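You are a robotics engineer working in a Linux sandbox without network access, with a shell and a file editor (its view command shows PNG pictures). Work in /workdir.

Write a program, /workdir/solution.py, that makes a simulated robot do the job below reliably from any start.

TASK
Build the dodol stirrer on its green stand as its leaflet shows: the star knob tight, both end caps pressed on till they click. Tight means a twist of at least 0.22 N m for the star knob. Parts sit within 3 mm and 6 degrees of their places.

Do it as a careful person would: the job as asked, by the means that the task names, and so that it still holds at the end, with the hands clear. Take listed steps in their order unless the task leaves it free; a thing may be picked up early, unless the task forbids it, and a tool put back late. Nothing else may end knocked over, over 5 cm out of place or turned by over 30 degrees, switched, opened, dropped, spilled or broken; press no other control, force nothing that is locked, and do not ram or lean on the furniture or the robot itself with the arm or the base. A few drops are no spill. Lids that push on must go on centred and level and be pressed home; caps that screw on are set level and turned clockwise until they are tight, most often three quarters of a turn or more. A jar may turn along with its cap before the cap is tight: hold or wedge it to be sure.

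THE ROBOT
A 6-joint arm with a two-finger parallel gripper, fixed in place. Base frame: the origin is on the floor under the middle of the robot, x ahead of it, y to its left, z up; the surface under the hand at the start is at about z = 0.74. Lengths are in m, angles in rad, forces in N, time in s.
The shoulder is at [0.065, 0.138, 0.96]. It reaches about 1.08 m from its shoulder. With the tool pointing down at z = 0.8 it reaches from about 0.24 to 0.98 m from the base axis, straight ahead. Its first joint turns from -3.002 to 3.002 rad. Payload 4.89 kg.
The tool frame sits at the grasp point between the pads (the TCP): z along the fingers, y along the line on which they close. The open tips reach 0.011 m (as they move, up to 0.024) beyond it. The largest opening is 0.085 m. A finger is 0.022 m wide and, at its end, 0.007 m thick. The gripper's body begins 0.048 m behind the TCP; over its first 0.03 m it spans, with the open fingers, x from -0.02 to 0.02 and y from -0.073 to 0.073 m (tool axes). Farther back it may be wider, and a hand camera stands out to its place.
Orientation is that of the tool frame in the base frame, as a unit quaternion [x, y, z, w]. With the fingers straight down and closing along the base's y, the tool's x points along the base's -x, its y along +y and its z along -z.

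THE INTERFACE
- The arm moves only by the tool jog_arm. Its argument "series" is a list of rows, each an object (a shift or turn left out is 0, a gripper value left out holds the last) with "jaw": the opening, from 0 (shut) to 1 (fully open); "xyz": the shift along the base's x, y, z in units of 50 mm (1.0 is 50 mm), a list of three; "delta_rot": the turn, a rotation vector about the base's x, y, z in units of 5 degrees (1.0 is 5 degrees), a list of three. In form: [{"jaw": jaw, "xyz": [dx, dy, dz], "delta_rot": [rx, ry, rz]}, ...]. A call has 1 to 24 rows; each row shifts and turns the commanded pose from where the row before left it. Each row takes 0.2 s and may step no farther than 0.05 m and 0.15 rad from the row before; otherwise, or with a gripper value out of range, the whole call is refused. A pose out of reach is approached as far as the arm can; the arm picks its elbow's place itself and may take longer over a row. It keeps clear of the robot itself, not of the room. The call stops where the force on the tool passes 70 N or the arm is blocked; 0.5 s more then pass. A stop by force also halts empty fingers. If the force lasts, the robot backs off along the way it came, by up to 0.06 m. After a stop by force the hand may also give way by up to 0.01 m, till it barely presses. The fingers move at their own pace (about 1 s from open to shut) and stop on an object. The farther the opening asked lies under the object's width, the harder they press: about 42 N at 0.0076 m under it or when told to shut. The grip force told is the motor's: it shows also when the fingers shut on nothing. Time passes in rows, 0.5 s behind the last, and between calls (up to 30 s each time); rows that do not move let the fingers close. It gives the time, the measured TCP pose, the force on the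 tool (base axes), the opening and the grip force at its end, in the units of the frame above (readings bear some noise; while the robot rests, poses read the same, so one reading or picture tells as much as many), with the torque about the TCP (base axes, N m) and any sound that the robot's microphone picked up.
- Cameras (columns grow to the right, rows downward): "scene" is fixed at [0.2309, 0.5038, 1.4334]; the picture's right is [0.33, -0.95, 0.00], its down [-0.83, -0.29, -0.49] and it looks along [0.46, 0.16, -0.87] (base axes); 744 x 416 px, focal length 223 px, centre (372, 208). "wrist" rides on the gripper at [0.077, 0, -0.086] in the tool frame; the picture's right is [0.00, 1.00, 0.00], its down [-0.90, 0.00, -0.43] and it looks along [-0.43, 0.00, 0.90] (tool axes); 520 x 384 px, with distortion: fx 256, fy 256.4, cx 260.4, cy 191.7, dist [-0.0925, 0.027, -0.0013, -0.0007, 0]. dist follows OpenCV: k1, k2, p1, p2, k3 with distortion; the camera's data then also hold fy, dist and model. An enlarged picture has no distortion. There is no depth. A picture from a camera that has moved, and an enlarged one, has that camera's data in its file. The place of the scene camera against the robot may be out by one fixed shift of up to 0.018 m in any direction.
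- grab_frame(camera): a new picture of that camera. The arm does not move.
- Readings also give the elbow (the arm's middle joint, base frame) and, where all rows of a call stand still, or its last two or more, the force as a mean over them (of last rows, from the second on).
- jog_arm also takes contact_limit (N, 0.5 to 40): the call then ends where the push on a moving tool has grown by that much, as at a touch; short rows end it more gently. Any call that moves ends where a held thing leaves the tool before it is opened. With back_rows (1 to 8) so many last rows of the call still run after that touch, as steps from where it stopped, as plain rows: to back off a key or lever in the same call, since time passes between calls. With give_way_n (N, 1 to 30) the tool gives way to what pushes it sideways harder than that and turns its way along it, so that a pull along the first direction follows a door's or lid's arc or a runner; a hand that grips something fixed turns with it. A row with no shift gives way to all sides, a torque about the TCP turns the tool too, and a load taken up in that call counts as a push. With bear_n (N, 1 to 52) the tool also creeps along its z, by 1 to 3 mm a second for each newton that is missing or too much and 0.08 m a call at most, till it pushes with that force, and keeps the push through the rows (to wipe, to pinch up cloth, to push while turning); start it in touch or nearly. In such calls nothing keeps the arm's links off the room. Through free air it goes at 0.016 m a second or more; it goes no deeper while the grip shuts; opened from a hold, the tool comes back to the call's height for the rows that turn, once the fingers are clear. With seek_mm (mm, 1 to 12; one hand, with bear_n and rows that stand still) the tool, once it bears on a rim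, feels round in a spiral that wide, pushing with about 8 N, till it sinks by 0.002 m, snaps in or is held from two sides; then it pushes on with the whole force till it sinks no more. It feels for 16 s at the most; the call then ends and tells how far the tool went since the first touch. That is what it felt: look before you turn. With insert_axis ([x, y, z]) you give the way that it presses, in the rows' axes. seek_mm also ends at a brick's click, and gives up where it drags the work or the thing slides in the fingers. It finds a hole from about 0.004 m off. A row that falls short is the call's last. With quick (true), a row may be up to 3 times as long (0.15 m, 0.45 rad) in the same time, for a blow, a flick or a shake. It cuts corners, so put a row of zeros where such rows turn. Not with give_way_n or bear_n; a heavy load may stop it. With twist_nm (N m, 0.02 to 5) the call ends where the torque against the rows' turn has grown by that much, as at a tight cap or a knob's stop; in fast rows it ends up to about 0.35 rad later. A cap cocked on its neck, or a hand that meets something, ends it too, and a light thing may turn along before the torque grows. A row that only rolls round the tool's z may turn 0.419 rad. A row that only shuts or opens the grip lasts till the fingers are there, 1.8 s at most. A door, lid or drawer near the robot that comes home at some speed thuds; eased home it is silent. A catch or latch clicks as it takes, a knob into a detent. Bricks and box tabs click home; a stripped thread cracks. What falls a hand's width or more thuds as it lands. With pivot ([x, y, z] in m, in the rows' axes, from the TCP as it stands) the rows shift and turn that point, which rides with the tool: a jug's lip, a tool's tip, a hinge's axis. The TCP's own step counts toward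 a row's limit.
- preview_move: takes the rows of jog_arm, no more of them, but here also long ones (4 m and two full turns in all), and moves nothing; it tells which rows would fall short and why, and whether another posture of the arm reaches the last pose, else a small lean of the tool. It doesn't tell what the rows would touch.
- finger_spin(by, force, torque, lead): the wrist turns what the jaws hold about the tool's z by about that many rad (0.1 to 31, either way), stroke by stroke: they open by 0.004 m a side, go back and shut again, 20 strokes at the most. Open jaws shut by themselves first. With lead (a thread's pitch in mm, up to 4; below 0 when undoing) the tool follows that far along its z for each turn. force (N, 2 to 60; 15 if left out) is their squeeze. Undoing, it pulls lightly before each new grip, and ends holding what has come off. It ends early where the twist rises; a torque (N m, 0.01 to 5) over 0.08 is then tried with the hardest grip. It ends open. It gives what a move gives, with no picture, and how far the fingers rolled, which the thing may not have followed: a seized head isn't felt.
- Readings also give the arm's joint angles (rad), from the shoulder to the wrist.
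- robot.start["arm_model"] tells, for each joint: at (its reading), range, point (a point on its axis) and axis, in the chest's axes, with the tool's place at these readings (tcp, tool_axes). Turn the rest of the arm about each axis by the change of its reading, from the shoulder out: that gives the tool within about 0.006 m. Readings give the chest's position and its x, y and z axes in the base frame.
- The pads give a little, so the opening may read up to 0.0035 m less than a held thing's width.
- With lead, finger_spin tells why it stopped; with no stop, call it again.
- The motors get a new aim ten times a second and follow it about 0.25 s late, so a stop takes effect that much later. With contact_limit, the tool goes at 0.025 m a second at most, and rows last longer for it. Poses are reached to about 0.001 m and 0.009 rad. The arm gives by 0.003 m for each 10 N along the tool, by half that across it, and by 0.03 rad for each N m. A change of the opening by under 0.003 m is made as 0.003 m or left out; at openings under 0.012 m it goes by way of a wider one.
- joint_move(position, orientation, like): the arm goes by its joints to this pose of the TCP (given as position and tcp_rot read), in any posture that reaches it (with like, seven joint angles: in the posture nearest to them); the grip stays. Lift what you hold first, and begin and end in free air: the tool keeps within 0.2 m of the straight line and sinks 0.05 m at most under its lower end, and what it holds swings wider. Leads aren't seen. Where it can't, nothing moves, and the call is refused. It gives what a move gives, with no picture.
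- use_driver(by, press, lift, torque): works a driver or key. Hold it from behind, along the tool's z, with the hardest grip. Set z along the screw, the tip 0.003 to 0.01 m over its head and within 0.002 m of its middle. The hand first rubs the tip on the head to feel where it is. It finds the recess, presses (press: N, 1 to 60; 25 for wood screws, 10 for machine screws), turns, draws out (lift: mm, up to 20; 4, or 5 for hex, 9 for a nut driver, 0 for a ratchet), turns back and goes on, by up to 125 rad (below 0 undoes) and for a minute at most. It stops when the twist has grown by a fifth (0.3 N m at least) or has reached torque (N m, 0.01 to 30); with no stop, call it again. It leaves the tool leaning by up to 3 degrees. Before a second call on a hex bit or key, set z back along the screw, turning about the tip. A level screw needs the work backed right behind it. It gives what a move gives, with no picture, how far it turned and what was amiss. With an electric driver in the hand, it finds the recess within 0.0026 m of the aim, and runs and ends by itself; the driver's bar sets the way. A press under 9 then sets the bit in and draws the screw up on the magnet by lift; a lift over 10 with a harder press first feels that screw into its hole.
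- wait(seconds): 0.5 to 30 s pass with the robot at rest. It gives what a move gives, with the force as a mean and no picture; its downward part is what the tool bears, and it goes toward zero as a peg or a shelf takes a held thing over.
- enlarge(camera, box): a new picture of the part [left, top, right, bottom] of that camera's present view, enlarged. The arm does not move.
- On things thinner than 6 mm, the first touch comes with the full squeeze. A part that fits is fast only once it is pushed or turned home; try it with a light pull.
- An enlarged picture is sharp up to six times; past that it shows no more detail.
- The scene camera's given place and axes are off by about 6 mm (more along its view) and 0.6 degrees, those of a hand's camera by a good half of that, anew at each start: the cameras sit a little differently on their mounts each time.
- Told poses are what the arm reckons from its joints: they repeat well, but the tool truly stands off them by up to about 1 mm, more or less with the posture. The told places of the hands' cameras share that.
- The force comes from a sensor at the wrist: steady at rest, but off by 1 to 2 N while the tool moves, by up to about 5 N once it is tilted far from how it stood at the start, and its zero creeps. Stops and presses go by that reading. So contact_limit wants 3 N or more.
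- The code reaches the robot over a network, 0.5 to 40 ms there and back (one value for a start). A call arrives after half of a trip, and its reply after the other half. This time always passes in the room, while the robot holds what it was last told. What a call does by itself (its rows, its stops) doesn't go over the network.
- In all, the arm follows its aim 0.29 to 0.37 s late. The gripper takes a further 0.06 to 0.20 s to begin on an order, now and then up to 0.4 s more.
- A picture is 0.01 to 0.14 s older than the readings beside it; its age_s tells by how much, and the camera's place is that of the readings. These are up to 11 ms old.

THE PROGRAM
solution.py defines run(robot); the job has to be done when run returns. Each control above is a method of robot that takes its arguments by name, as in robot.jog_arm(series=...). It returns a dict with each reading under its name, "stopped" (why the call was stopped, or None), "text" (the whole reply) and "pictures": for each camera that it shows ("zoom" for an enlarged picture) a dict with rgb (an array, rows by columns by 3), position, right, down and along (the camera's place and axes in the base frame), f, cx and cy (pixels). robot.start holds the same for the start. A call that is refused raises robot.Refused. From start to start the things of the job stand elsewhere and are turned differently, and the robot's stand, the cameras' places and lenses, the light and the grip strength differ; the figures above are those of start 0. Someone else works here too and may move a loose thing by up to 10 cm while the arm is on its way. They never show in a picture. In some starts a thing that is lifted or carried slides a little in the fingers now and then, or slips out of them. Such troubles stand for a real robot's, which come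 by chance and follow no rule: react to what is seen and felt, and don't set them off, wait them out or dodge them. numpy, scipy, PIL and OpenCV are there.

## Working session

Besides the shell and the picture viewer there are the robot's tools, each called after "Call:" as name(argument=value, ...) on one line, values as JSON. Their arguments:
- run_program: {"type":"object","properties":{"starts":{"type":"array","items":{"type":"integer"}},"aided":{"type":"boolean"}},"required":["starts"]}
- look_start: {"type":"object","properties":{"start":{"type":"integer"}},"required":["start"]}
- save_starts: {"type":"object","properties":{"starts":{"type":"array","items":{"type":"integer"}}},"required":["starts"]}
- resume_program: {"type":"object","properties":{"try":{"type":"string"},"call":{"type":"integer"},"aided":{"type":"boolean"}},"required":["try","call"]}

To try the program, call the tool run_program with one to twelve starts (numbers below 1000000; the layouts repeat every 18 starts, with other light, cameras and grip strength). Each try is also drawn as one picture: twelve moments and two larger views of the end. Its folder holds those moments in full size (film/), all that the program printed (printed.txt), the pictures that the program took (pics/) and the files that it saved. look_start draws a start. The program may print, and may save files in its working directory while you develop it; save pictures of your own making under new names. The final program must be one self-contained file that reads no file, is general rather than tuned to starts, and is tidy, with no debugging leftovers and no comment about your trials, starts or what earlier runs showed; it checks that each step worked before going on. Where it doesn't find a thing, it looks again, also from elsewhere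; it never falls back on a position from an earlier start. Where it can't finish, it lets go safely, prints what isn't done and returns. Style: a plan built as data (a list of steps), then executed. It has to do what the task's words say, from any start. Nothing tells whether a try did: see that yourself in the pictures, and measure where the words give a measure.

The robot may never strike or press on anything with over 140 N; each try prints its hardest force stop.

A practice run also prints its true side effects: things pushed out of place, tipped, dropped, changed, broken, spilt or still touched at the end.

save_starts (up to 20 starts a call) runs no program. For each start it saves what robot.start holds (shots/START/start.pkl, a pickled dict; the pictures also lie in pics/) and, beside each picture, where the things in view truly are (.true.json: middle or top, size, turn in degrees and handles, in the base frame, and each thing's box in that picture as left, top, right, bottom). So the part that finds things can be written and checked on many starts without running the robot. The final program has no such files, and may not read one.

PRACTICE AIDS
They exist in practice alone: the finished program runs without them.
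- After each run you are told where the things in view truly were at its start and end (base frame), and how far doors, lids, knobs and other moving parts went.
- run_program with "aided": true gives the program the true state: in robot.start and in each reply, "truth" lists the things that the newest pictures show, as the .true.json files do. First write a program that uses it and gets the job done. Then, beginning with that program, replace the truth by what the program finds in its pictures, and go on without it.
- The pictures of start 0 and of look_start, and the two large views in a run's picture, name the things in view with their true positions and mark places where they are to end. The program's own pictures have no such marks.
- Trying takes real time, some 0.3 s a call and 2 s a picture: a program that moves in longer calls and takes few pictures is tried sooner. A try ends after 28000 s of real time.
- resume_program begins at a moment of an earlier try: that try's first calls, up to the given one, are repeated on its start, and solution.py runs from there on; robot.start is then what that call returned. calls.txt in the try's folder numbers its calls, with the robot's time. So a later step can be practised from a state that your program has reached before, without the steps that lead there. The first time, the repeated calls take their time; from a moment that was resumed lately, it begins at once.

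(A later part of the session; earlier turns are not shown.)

View /workdir/tmp/s.png

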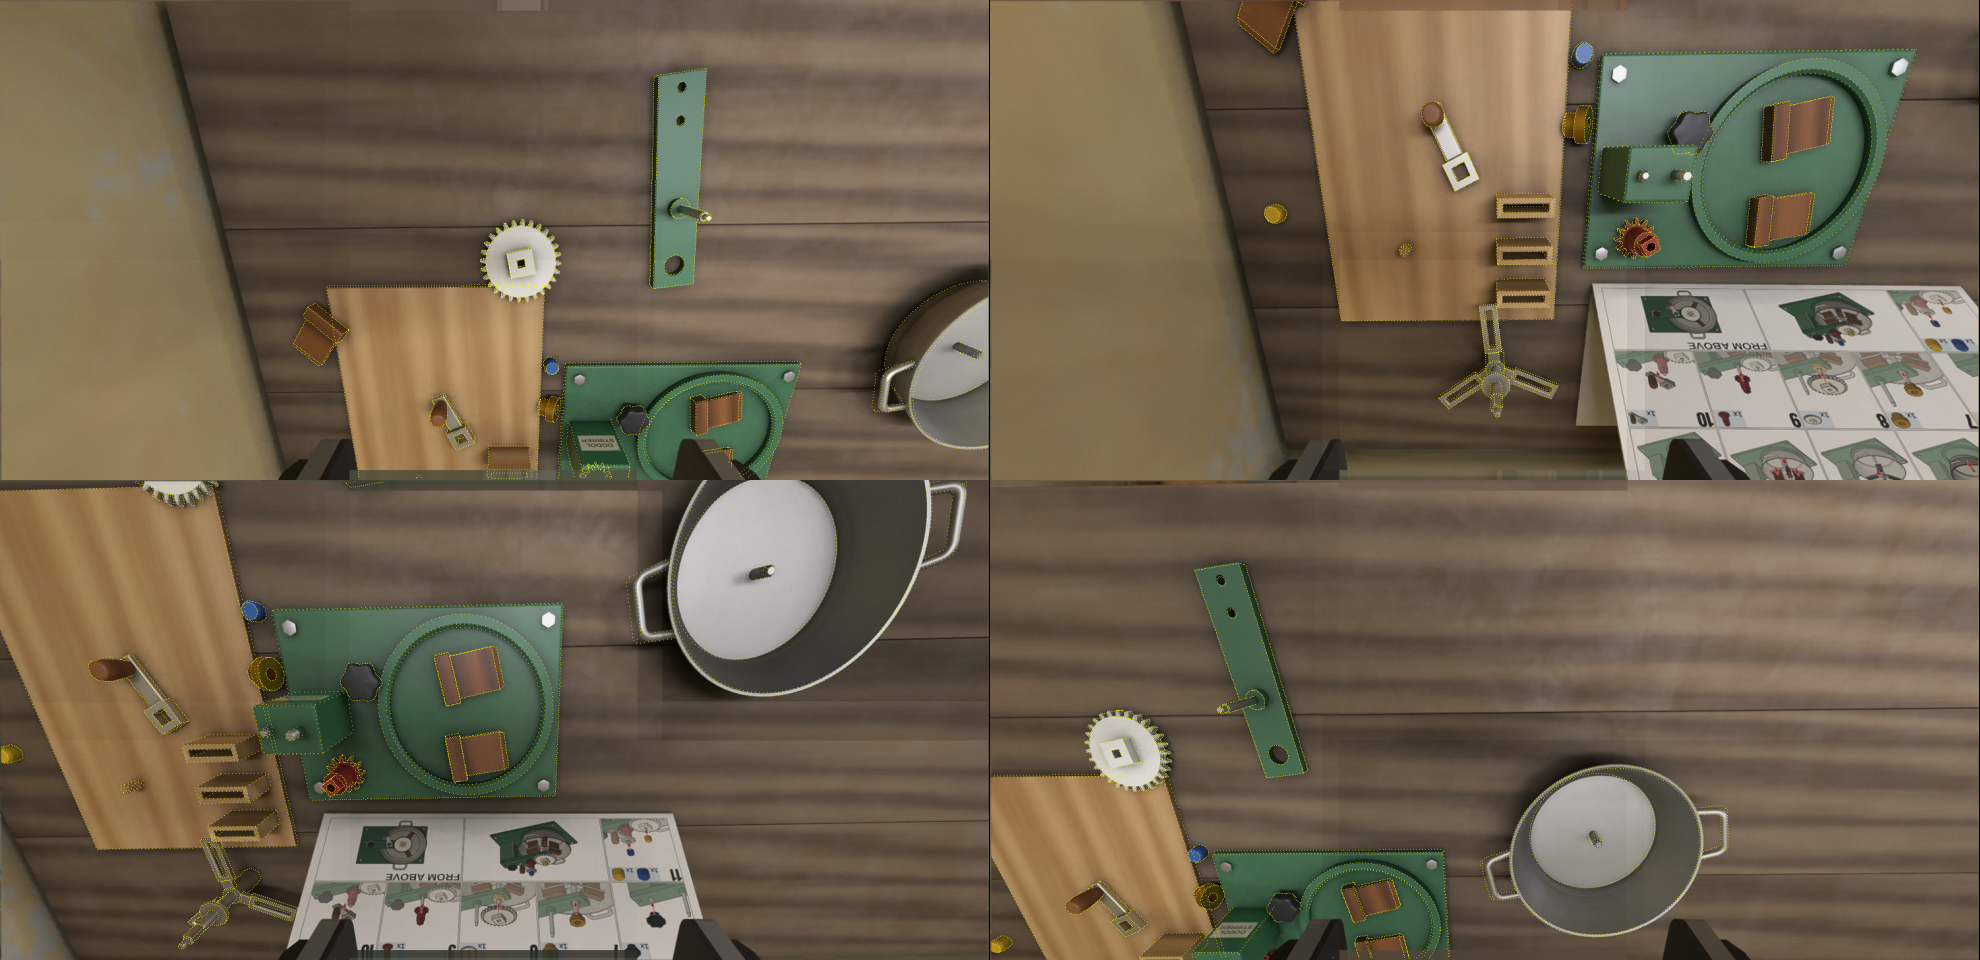

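```bash
cd /workdir; wc -l dev/*.py
```

```text
    16 dev/data.py
    22 dev/fake.py
    29 dev/m1.py
    22 dev/m2.py
    11 dev/m3.py
    18 dev/m4.py
    33 dev/m5.py
    20 dev/m6.py
     9 dev/m7.py
    63 dev/measure.py
    59 dev/mods.py
   220 dev/p1_geometry.py
   266 dev/p2_parts.py
   176 dev/p3_fit.py
   235 dev/p4_search.py
   116 dev/p5_room.py
   128 dev/p5b_find.py
   182 dev/p6_motion.py
    15 dev/sheet.py
    22 dev/t1.py
    42 dev/t10.py
    23 dev/t2.py
    16 dev/t3.py
    22 dev/t4.py
    11 dev/t5.py
    16 dev/t6.py
    22 dev/t7.py
    29 dev/t8.py
     9 dev/t9.py
    10 dev/v1.py
    64 dev/xlib.py
  1926 total
```

```bash
cd /workdir/dev; cat p1_geometry.py p2_parts.py
```

```text
"""Builds the dodol stirrer on its green stand, following the leaflet."""
import functools
import itertools

import cv2
import numpy as np
from scipy.spatial import ConvexHull
from scipy.spatial.transform import Rotation

MM = 1e-3
DEG = np.pi / 180
EX, EY, EZ = np.eye(3)


# ---------------------------------------------------------------- rigid motions

def unit(v):
    v = np.asarray(v, float)
    return v / (np.linalg.norm(v, axis=-1, keepdims=True) + 1e-12)


def rot(vector):
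    return Rotation.from_rotvec(np.array(vector, float)).as_matrix()


def rotvec(R):
    return Rotation.from_matrix(R[:3, :3]).as_rotvec()


def pose(R=None, p=(0, 0, 0)):
    T = np.eye(4)
    if R is not None:
        T[:3, :3] = R
    T[:3, 3] = p
    return T


def shift(x=0.0, y=0.0, z=0.0):
    return pose(None, (x, y, z))


def spin(angle, p=(0, 0, 0)):
    """A turn about z, placed at p."""
    c, s = np.cos(angle), np.sin(angle)
    return pose(np.array([[c, -s, 0], [s, c, 0], [0, 0, 1]]), p)


def inv(T):
    return pose(T[:3, :3].T, -T[:3, :3].T @ T[:3, 3])


def apply(T, points):
    return np.asarray(points) @ T[:3, :3].T + T[:3, 3]


def moved(T, by):
    return pose(T[:3, :3], T[:3, 3] + by)


def turned(T, vector, about):
    """T turned by a rotation vector about a point."""
    R = rot(vector)
    return pose(R, about - R @ about) @ T


def between(A, B, s):
    turn = rotvec(B[:3, :3] @ A[:3, :3].T)
    return pose(rot(s * turn) @ A[:3, :3], (1 - s) * A[:3, 3] + s * B[:3, 3])


def heading(T):
    return np.arctan2(T[1, 0] - T[0, 1], T[0, 0] + T[1, 1])


def tilt(T):
    return np.arccos(np.clip(T[2, 2], -1, 1))


def wrap(angle, period=2 * np.pi):
    return (angle + period / 2) % period - period / 2


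def angle_between(A, B):
    return np.linalg.norm(rotvec(B[:3, :3] @ A[:3, :3].T))


def swing(a, b):
    """The shortest rotation vector that takes direction a to direction b."""
    axis = np.cross(a, b)
    sine = np.linalg.norm(axis)
    return unit(axis if sine > 1e-7 else np.cross(a, np.eye(3)[np.argmin(np.abs(a))])) * np.arctan2(sine, np.dot(a, b))


def bearing(angle):
    return np.array([np.cos(angle), np.sin(angle), 0.0])


def sphere(count):
    """Directions spread evenly."""
    k = np.arange(count) + 0.5
    z = 1 - 2 * k / count
    return np.c_[np.sqrt(1 - z * z) * np.cos(2.39996 * k), np.sqrt(1 - z * z) * np.sin(2.39996 * k), z]


# ---------------------------------------------------------------- solids (sizes in mm)

def circle(r, n=24):
    a = 2 * np.pi * np.arange(n) / n
    return r * np.c_[np.cos(a), np.sin(a)]


def rectangle(x, y):
    return np.array([[1, -1], [1, 1], [-1, 1], [-1, -1]]) * [x / 2, y / 2]


class Solid:
    """A skin through rings (outline, z), given from the underside round the outside to the top."""

    def __init__(self, rings, at=None, seen=True, crease=28 * DEG):
        grid = MM * np.array([np.c_[ring, np.full(len(ring), z)] for ring, z in rings])
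        if at is not None:
            grid = apply(pose(at[:3, :3], at[:3, 3] * MM), grid)
        a, b = grid[:-1], np.roll(grid[:-1], -1, 1)
        d, c = grid[1:], np.roll(grid[1:], -1, 1)
        normal = unit(1e6 * np.cross(c - a, d - b))
        faces = np.concatenate([np.stack([a, b, c], 2), np.stack([a, c, d], 2)]).reshape(-1, 3, 3)
        area = np.linalg.norm(np.cross(faces[:, 1] - faces[:, 0], faces[:, 2] - faces[:, 0]), axis=1)
        self.faces = faces[area > 1e-12]
        edges = [np.stack([a, d, np.roll(normal, 1, 1), normal], 2).reshape(-1, 4, 3),
                 np.stack([a[1:], b[1:], normal[:-1], normal[1:]], 2).reshape(-1, 4, 3)]
        if np.allclose(grid[0], grid[-1]):
            edges.append(np.stack([a[0], b[0], normal[-1], normal[0]], 1))
        edges = np.concatenate(edges)
        bend = np.einsum('ij,ij->i', edges[:, 2], edges[:, 3])
        keep = (bend < 0.99995) & (np.linalg.norm(edges[:, 1] - edges[:, 0], axis=1) > 1e-6) & seen
        self.edges, self.creased = edges[keep], bend[keep] < np.cos(crease)


def loft(rings, **options):
    """A closed solid through the rings."""
    first, last = rings[0], rings[-1]
    return Solid([(0 * first[0], first[1]), *rings, (0 * last[0], last[1])], **options)


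def prism(outline, z0, z1, **options):
    return loft([(outline, z0), (outline, z1)], **options)


def lathe(profile, n=24, **options):
    return Solid([(circle(r, n), z) for r, z in profile], **options)


def tube(inner, outer, z0, z1, **options):
    return Solid([(inner, z0), (outer, z0), (outer, z1), (inner, z1), (inner, z0)], **options)


def block(x, y, z0, z1, radius=0.0, **options):
    """A box, with its edges rounded by the radius."""
    if not radius:
        return prism(rectangle(x, y), z0, z1, **options)
    corners = np.repeat(rectangle(x - 2 * radius, y - 2 * radius), 3, axis=0)
    angles = np.repeat(np.arange(4) - 1, 3) * np.pi / 2 + np.tile(np.arange(3), 4) * np.pi / 4
    out = radius * np.c_[np.cos(angles), np.sin(angles)]
    cut = 0.293 * radius
    return loft([(corners + 0.02 * out, z0), (corners + 0.707 * out, z0 + cut), (corners + out, z0 + radius),
                 (corners + out, z1 - radius), (corners + 0.707 * out, z1 - cut), (corners + 0.02 * out, z1)],
                crease=40 * DEG, **options)


def rod(start, end, r, **options):
    way = np.subtract(end, start)
    at = pose(rot(swing(EZ, unit(way))), start)
    return lathe([(0, 0), (r, 0), (r, np.linalg.norm(way)), (0, np.linalg.norm(way))], 12, at=at,
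                 crease=np.pi, **options)


def mouth(outline, z, at=None):
    """The rim of a hole in a face that looks up: an edge to be seen, with no body."""
    rim = Solid([(1.01 * outline, z), (outline, z), (outline, z - 0.01)], at=at)
    rim.faces = rim.faces[:0]
    flat = np.linalg.norm(rim.edges[:, 1] - rim.edges[:, 0], axis=1) > 2e-5
    rim.edges, rim.creased = rim.edges[flat], rim.creased[flat]
    rim.edges[:, 3] = rim.edges[:, 2]
    return rim


class Shape:
    """Solids joined to one body: faces that hide things, edges to be seen and points to keep clear of."""

    def __init__(self, *solids, centred=False):
        self.faces = np.concatenate([s.faces for s in solids])
        self.edges = np.concatenate([s.edges for s in solids])
        self.creased = np.concatenate([s.creased for s in solids])
        self.corners = np.unique(self.faces.reshape(-1, 3).round(6), axis=0)
        low, high = self.corners.min(0), self.corners.max(0)
        self.middle = (low + high) / 2 * (EZ if centred else 1)
        self.radius = np.linalg.norm(self.corners - self.middle, axis=1).max()
        self._clouds = {}

    def scatter(self, count):
        """Points spread over the surface by area."""
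        a, b, c = self.faces.transpose(1, 0, 2)
        area = np.cumsum(np.linalg.norm(np.cross(b - a, c - a), axis=1))
        k = np.searchsorted(area, (np.arange(count) + 0.5) / count * area[-1])
        shares = np.random.default_rng(0).dirichlet([1.5] * 3, count)
        return np.einsum('ij,ijk->ik', shares, self.faces[k])

    def cloud(self, spacing=2.5 * MM):
        """Points that cover the surface."""
        if spacing not in self._clouds:
            points = []
            for a, b, c in self.faces:
                n = int(max(np.linalg.norm(b - a), np.linalg.norm(c - a), np.linalg.norm(c - b)) / (0.7 * spacing)) + 1
                i, j = np.triu_indices(n + 1)
                points.append(a + np.outer(i / n, b - a) + np.outer(1 - j / n, c - a))
            points = np.concatenate(points)
            points = points[np.argsort(-np.linalg.norm(points - self.middle, axis=1))]
            _, first = np.unique(np.floor(points / spacing).astype(int), axis=0, return_index=True)
            self._clouds[spacing] = points[first]
        return self._clouds[spacing]
from p1_geometry import *  # DEV


# ---------------------------------------------------------------- the things of the job (sizes in mm)
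# Every frame has its origin on the underside, on the axis about which the thing is fitted, and z up.

TABLE_Z = 0.74
AXLE_X, STUD_X, DOWEL_X = 60.8, 142.0, 170.0
SLOT_X = 48.2
HOLDERS = [shift(-85 * MM, y * MM, 10 * MM) for y in (140, 95, 50)]


class Kind:
    """A type of thing: its shape, the colour of its painted solids and how often it repeats about z (0: round)."""

    def __init__(self, name, colour, fold, painted, bare=(), weight_at=None):
        self.name, self.colour, self.fold = name, colour, fold
        self.shape = Shape(*painted, *bare, centred=fold != 1)
        self.spots = Shape(*painted).scatter(160)
        self.weight_at = np.array(weight_at) * MM if weight_at else self.shape.middle * EZ
        self.pinches = []


def cogs(count, root, waist, tip, widths):
    flank = np.c_[[root, waist, tip], np.array(widths) / 2]
    tooth = np.r_[flank * [1, -1], flank[::-1]]
    return np.concatenate([tooth @ spin(2 * np.pi * k / count)[:2, :2].T for k in range(count)])


def star(r):
    return (r + 1.6 * np.cos(np.pi * np.arange(36) / 3))[:, None] * circle(1, 36)


def make_stand():
    bolts = [prism(circle(7.5, 6), 10, 15, at=shift(45 + x, y), seen=False) for x, y in rectangle(262, 172)]
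    return Kind('stand', 'green', 1, [
        block(290, 200, 0, 10, 2.5, at=shift(45)),
        lathe([(92.1, 10), (92.1, 21.8), (83.7, 21.8), (80.7, 18.7), (80.7, 10)], 48),
        block(56, 44, 7, 104, 2.5, at=shift(154))], [
        lathe([(4, 104), (4, 129.3), (3, 130.5), (0, 130.5)], at=shift(STUD_X)),
        lathe([(3.8, 104), (3.8, 115.2), (2.4, 117.2), (0, 117.2)], at=shift(DOWEL_X)), *bolts])


def make_board():
    holders = [tube(rectangle(45, 8), rectangle(54.6, 17.6), 8, 58, at=shift(*H[:2, 3] / MM)) for H in HOLDERS]
    peg = lathe([(4.8, 8), (4.8, 32), (3, 34), (0, 34)], 12, at=shift(40, 95))
    return Kind('parts board', 'wood', 1, [block(250, 360, 0, 8)], [*holders, peg])


def make_leaflet():
    lean = pose(rot([-30 * DEG, 0, 0]))
    return Kind('leaflet', 'white', 1, [block(420, 2, 0, 305, at=lean)], [block(420, 200, 0, 1, at=shift(0, 100), seen=False)])


def make_pan():
    bends = [(-28, 99, 63), (-23.5, 131, 62), (23.5, 131, 62), (28, 99, 63)]
    handles = [rod(np.multiply(a, side), np.multiply(b, side), 3.5)
               for side in ([1, 1, 1], [1, -1, 1]) for a, b in zip(bends, bends[1:])]
    bowl = lathe([(0, 0), (78, 0), (79.8, 2), (79.8, 7), (104.1, 72), (101.1, 72), (76.1, 4.5), (0, 4.5)], 48, crease=50 * DEG)
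    return Kind('pan', 'grey', 2, [bowl], [lathe([(5, 4.5), (5, 31.5), (2.8, 33.7), (0, 33.7)]), *handles])


def make_shaft():
    solids = [lathe([(5.3, 30), (5.3, 2), (7.3, 0), (11, 0), (11, 48.2), (6, 48.2), (6, 84.2), (15, 84.2), (15, 88.2),
                     (6, 88.2), (6, 114), (0, 114)], 16),
              loft([(rectangle(8.4, 8.4), 114), (rectangle(8.4, 8.4), 134.5), (rectangle(6.5, 6.5), 136.2)]),
              lathe([(2.9, 136.2), (2.9, 145), (1.9, 146), (0, 146)], 16)]
    for k in range(3):
        spoke, rim = spin(k * 120 * DEG), rectangle(54.3, 18.3)
        solids += [Solid([(rectangle(44, 7.5), 42.2), (rim, 42.2), (rim, 48.2), (rectangle(46.2, 10), 48.2),
                          (rectangle(44, 7.5), 42.2)], at=spoke @ shift(SLOT_X)),
                   block(12, 12, 42.2, 48.2, at=spoke @ shift(15))]
    return Kind('paddle shaft', 'mirror', 3, solids, weight_at=(0, 0, 55))


def make_paddle():
    blade = loft([(rectangle(38, 2), 0), (rectangle(42, 6), 5), (rectangle(42, 6), 48)], crease=15 * DEG)
    return Kind('paddle', 'brown', 2, [blade, block(50, 16, 48, 64, 1.5)], weight_at=(0, 0, 41))


def make_arm():
    return Kind('gear arm', 'green', 1, [
        block(206, 44, 0, 13, at=shift(79)), lathe([(9.8, 13), (9.8, 24), (0, 24)], at=shift(AXLE_X))], [
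        mouth(circle(11), 13), mouth(circle(4.15), 13, at=shift(STUD_X)), mouth(circle(4.15), 13, at=shift(DOWEL_X)),
        lathe([(4, 24), (4, 82), (2.9, 83), (2.9, 91), (1.9, 92), (0, 92)], 16, at=shift(AXLE_X))], weight_at=(78, 0, 9))


def make_knob():
    head = loft([(star(18.3), 14.5), (star(18.3), 24.2), (star(17.5), 26.2), (star(15.5), 27)], crease=50 * DEG)
    return Kind('star knob', 'black', 6, [lathe([(4.4, 12), (4.4, 0), (10, 0), (10, 14.5)]), head], weight_at=(0, 0, 17))


def make_bush():
    profile = [(6.3, 1.3), (7.5, 0), (9, 0), (10.5, 1.5), (10.5, 13), (16, 13), (16, 23), (6.3, 23), (6.3, 1.3)]
    return Kind('brass bush', 'yellow', 0, [lathe(profile)], weight_at=(0, 0, 14.5))


def make_large_gear():
    return Kind('large gear', 'white', 4, [
        prism(cogs(28, 38.2, 42, 44.6, (4.8, 3.8, 1.5)), 0, 8.2), lathe([(38.4, 8.2), (38.4, 10), (0, 10)], 48),
        tube(rectangle(8.8, 8.8), rectangle(26.9, 26.9), 10, 22)], weight_at=(0, 0, 6))


def make_small_gear():
    return Kind('small gear', 'red', 4, [
        prism(cogs(12, 14.2, 18, 20.7, (3.85, 3.8, 1.45)), 1.5, 10), lathe([(5.5, 1.5), (5.5, 0), (14.2, 0), (14.2, 1.5)]),
        lathe([(12, 10), (12, 44.2), (0, 44.2)]), block(14.1, 14.1, 44.2, 58)], [mouth(circle(4.5), 58)], weight_at=(0, 0, 21))


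def make_crank():
    grip = lathe([(7.4, 7.5), (9.2, 19), (10.4, 35.5), (9.1, 46.3), (6.8, 48), (0, 48)], 16, at=shift(54.2), crease=80 * DEG)
    return Kind('crank', 'brown', 1, [grip], [
        tube(rectangle(14.5, 14.5), rectangle(26.9, 26.9), 0, 13.6), block(52, 17.8, 0, 7.5, 1.5, at=shift(38))], weight_at=(27, 0, 9))


def make_cap(colour):
    profile = [(0, 10), (3, 10), (3, 1.2), (4.2, 0), (8.9, 0), (9, 13), (7.5, 16), (0, 16)]
    return Kind(colour + ' end cap', colour, 0, [lathe(profile, crease=35 * DEG)])


STAND, BOARD, LEAFLET, PAN, SHAFT, PADDLE = make_stand(), make_board(), make_leaflet(), make_pan(), make_shaft(), make_paddle()
ARM, KNOB, BUSH, LARGE, SMALL, CRANK = make_arm(), make_knob(), make_bush(), make_large_gear(), make_small_gear(), make_crank()
YELLOW, BLUE = make_cap('yellow'), make_cap('blue')


# ---------------------------------------------------------------- the hand and the arm

FULL_OPENING = 85 * MM
CAMERA = pose(np.array([[0, 1, 0], [-0.9027, 0, -0.4303], [-0.4303, 0, 0.9027]]).T, (0.077, 0, -0.086))


def tip_reach(opening):
    """How far the fingertips stand beyond the TCP: they swing on links."""
    return np.sqrt((57.1 * MM) ** 2 - (opening / 2 - 5.1 * MM) ** 2) - 32 * MM


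class Hand:
    """The gripper at one opening as boxes (pose, half sizes) in the tool frame."""
    _made = {}

    @classmethod
    def at(cls, opening):
        key = round(opening / MM)
        if key not in cls._made:
            cls._made[key] = cls(key)
        return cls._made[key]

    def __init__(self, opening):
        h, tip = opening / 2, tip_reach(opening * MM) / MM
        elbow = np.interp(opening, [0, 45, 85], [53, 59, 61]), np.interp(opening, [0, 45, 85], [-62, -75, -86])
        knuckle, heel = (h + 7.6, tip - 45.5), (h + 25.5, tip - 50.5)
        pad = self._box((-11, 11), (h, h + 7), (tip - 37.5, tip))
        finger = [self._box((-8, 8), (h + 6, h + 13.5), (tip - 41, tip - 6)), self._link(knuckle, heel, 6.5, 15),
                  self._link(heel, elbow, 7, 15), self._link((12.7, -77.5), knuckle, 6, 19.5), self._link((30, -84), elbow, 7, 7)]
        body = [self._box((-18, 18), (-23, 23), (-70, -48)), self._box((-18, 18), (-41, 41), (-101, -66)),
                self._box((-56, -30), (-28, 28), (-120, -82)), self._box((36, 72), (-7, 7), (-126, -102)),
                (pose(CAMERA[:3, :3], (81, 0, -99)), np.full(3, 13.5))]
        body += [(spin(k * 45 * DEG, (0, 0, -160)), np.array([39, 17, 60])) for k in range(4)]
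        mirror = spin(np.pi)
        self.pads = self._scaled([pad, (mirror @ pad[0], pad[1])])
        self.fingers = self._scaled(finger + [(mirror @ T, half) for T, half in finger])
        self.body = self._scaled(body)
        self.boxes = self.pads + self.fingers + self.body
        self.tip_points = self._skin(self.pads + [self.fingers[0], self.fingers[5]], 3.7 * MM, tip * MM - 24 * MM)
        self.back_points = np.r_[self._skin(self.pads + self.fingers, 9 * MM, -1, tip * MM - 22 * MM), self._skin(self.body, 14 * MM, -1)]
        self.faces = np.concatenate([apply(T, block(*2 * (half[:2] / MM + 0.7), -half[2] / MM - 0.7, half[2] / MM + 0.7).faces)
                                     for T, half in self.pads + self.fingers + self.body[:2]])

    @staticmethod
    def _box(*spans):
        return pose(None, np.mean(spans, 1)), np.ptp(spans, axis=1) / 2

    @staticmethod
    def _link(a, b, radius, half_width):
        way = np.subtract(b, a)
        turn = rot([np.arctan2(way[1], way[0]), 0, 0])
        return pose(turn, (0, *np.add(a, b) / 2)), np.array([half_width, np.hypot(*way) / 2 + 0.8 * radius, radius])

    @staticmethod
    def _scaled(boxes):
        return [(pose(T[:3, :3], T[:3, 3] * MM), half * MM) for T, half in boxes]

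    @staticmethod
    def _skin(boxes, spacing, z_from, z_to=1.0):
        points = []
        for T, half in boxes:
            grid = np.stack(np.meshgrid(*(np.linspace(-s, s, int(2 * s / spacing) + 2) for s in half)), -1).reshape(-1, 3)
            points.append(apply(T, grid[(np.abs(grid) > half - 1e-9).any(1)]))
        points = np.concatenate(points)
        return points[(points[:, 2] >= z_from) & (points[:, 2] <= z_to)]

    @staticmethod
    def distance(points, boxes):
        """The least distance of the points, given in the tool frame, from the boxes."""
        gaps = (np.abs(apply(inv(T), points)) - half for T, half in boxes)
        return min(np.linalg.norm(np.maximum(gap, 0), axis=1).min() for gap in gaps)


class Arm:
    """Kinematics of the arm in its elbow-up posture; the lengths come from the robot's own model."""

    def __init__(self, start):
        model = start['arm_model']
        points, axes = np.array(model['point']), np.array(model['axis'])
        self.limits = np.delete(np.array(model['range']), 2, 0)
        self.base = points[0] + start['chest position']
        flat = lambda v: np.linalg.norm(v - (v @ axes[1]) * axes[1])
        self.upper, self.fore = flat(points[3] - points[1]), flat(points[4] - points[3])
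        self.side = (points[5] - points[0]) @ axes[1]
        self.wrist = -(points[6] - points[5]) @ axes[5]
        self.tool = (np.array(model['tcp']) - points[5]) @ axes[6]

    def joints(self, T, margin=0.06):
        """Joint angles for a tool pose, or None if it is out of easy reach."""
        axis = T[:3, 2]
        centre = T[:3, 3] - self.tool * axis - self.base
        radius = np.hypot(centre[0], centre[1])
        if radius < 0.22:
            return None
        q1 = np.arctan2(centre[1], centre[0]) - np.arcsin(self.side / radius)
        out, side = bearing(q1), bearing(q1 + np.pi / 2)
        if abs(axis @ side) > 0.94:
            return None
        link = unit(np.cross(axis, side))
        end = centre - self.wrist * link
        x, z = end @ out, end[2]
        cosine = (x * x + z * z - self.upper ** 2 - self.fore ** 2) / (2 * self.upper * self.fore)
        if not -0.85 < cosine < np.cos(0.1 + 2 * margin):
            return None
        q3 = np.arccos(cosine)
        q2 = np.arctan2(x, z) - np.arctan2(self.fore * np.sin(q3), self.upper + self.fore * cosine)
        q4 = q2 + q3 - np.arctan2(-link[2], link @ out)
        q = np.array([q1, q2, q3, q4, np.arccos(axis @ side), np.arctan2(np.cross(T[:3, 0], link) @ axis, -link @ T[:3, 0])])
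        within = (q > self.limits[:, 0] + margin).all() and (q < self.limits[:, 1] - margin).all()
        return q if within and q4 > -0.5 else None

    def chain(self, q):
        out, side = bearing(q[0]), bearing(q[0] + np.pi / 2)
        lean = lambda a: np.sin(a) * out + np.cos(a) * EZ
        elbow = self.base + self.upper * lean(q[1])
        end = elbow + self.fore * lean(q[1] + q[2])
        link = lean(q[1] + q[2] - q[3] + np.pi / 2)
        axis = np.cos(q[4]) * side - np.sin(q[4]) * np.cross(link, side)
        return side, elbow, end, link, axis

    def tool_pose(self, q):
        side, _, end, link, axis = self.chain(q)
        x = -np.cos(q[5]) * link - np.sin(q[5]) * np.cross(axis, link)
        return pose(np.array([x, np.cross(axis, x), axis]).T, end + self.side * side + self.wrist * link + self.tool * axis)

    def balls(self, q):
        """Centres and radii of balls that wrap the links."""
        side, elbow, end, link, axis = self.chain(q)
        corner = end + self.side * side
        centre = corner + self.wrist * link
        runs = [(self.base + 0.138 * side, elbow + 0.138 * side, 0.056, 6), (elbow + 0.14 * side, elbow + 0.01 * side, 0.062, 3),
                (elbow + 0.007 * side, end + 0.007 * side, 0.043, 9), (end - 0.018 * side, corner, 0.043, 4),
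                (corner - 0.015 * link, centre + 0.01 * link, 0.043, 4), (centre - 0.025 * axis, centre + 0.09 * axis, 0.043, 4)]
        return (np.concatenate([np.linspace(a, b, n) for a, b, _, n in runs]),
                np.concatenate([np.full(n, r) for _, _, r, n in runs]))

    def faces(self, q, opening):
        """Faces that stand for the arm and the hand where they hide things from a camera."""
        ball = lathe([(0, -1), (0.85, -0.7), (1.15, 0), (0.85, 0.7), (0, 1)], 6).faces / MM
        hand = [apply(self.tool_pose(q) @ T, block(*2 * half[:2] / MM, -half[2] / MM, half[2] / MM).faces) for T, half in Hand.at(opening).boxes]
        return np.concatenate(hand + [centre + radius * ball for centre, radius in zip(*self.balls(q))])
```

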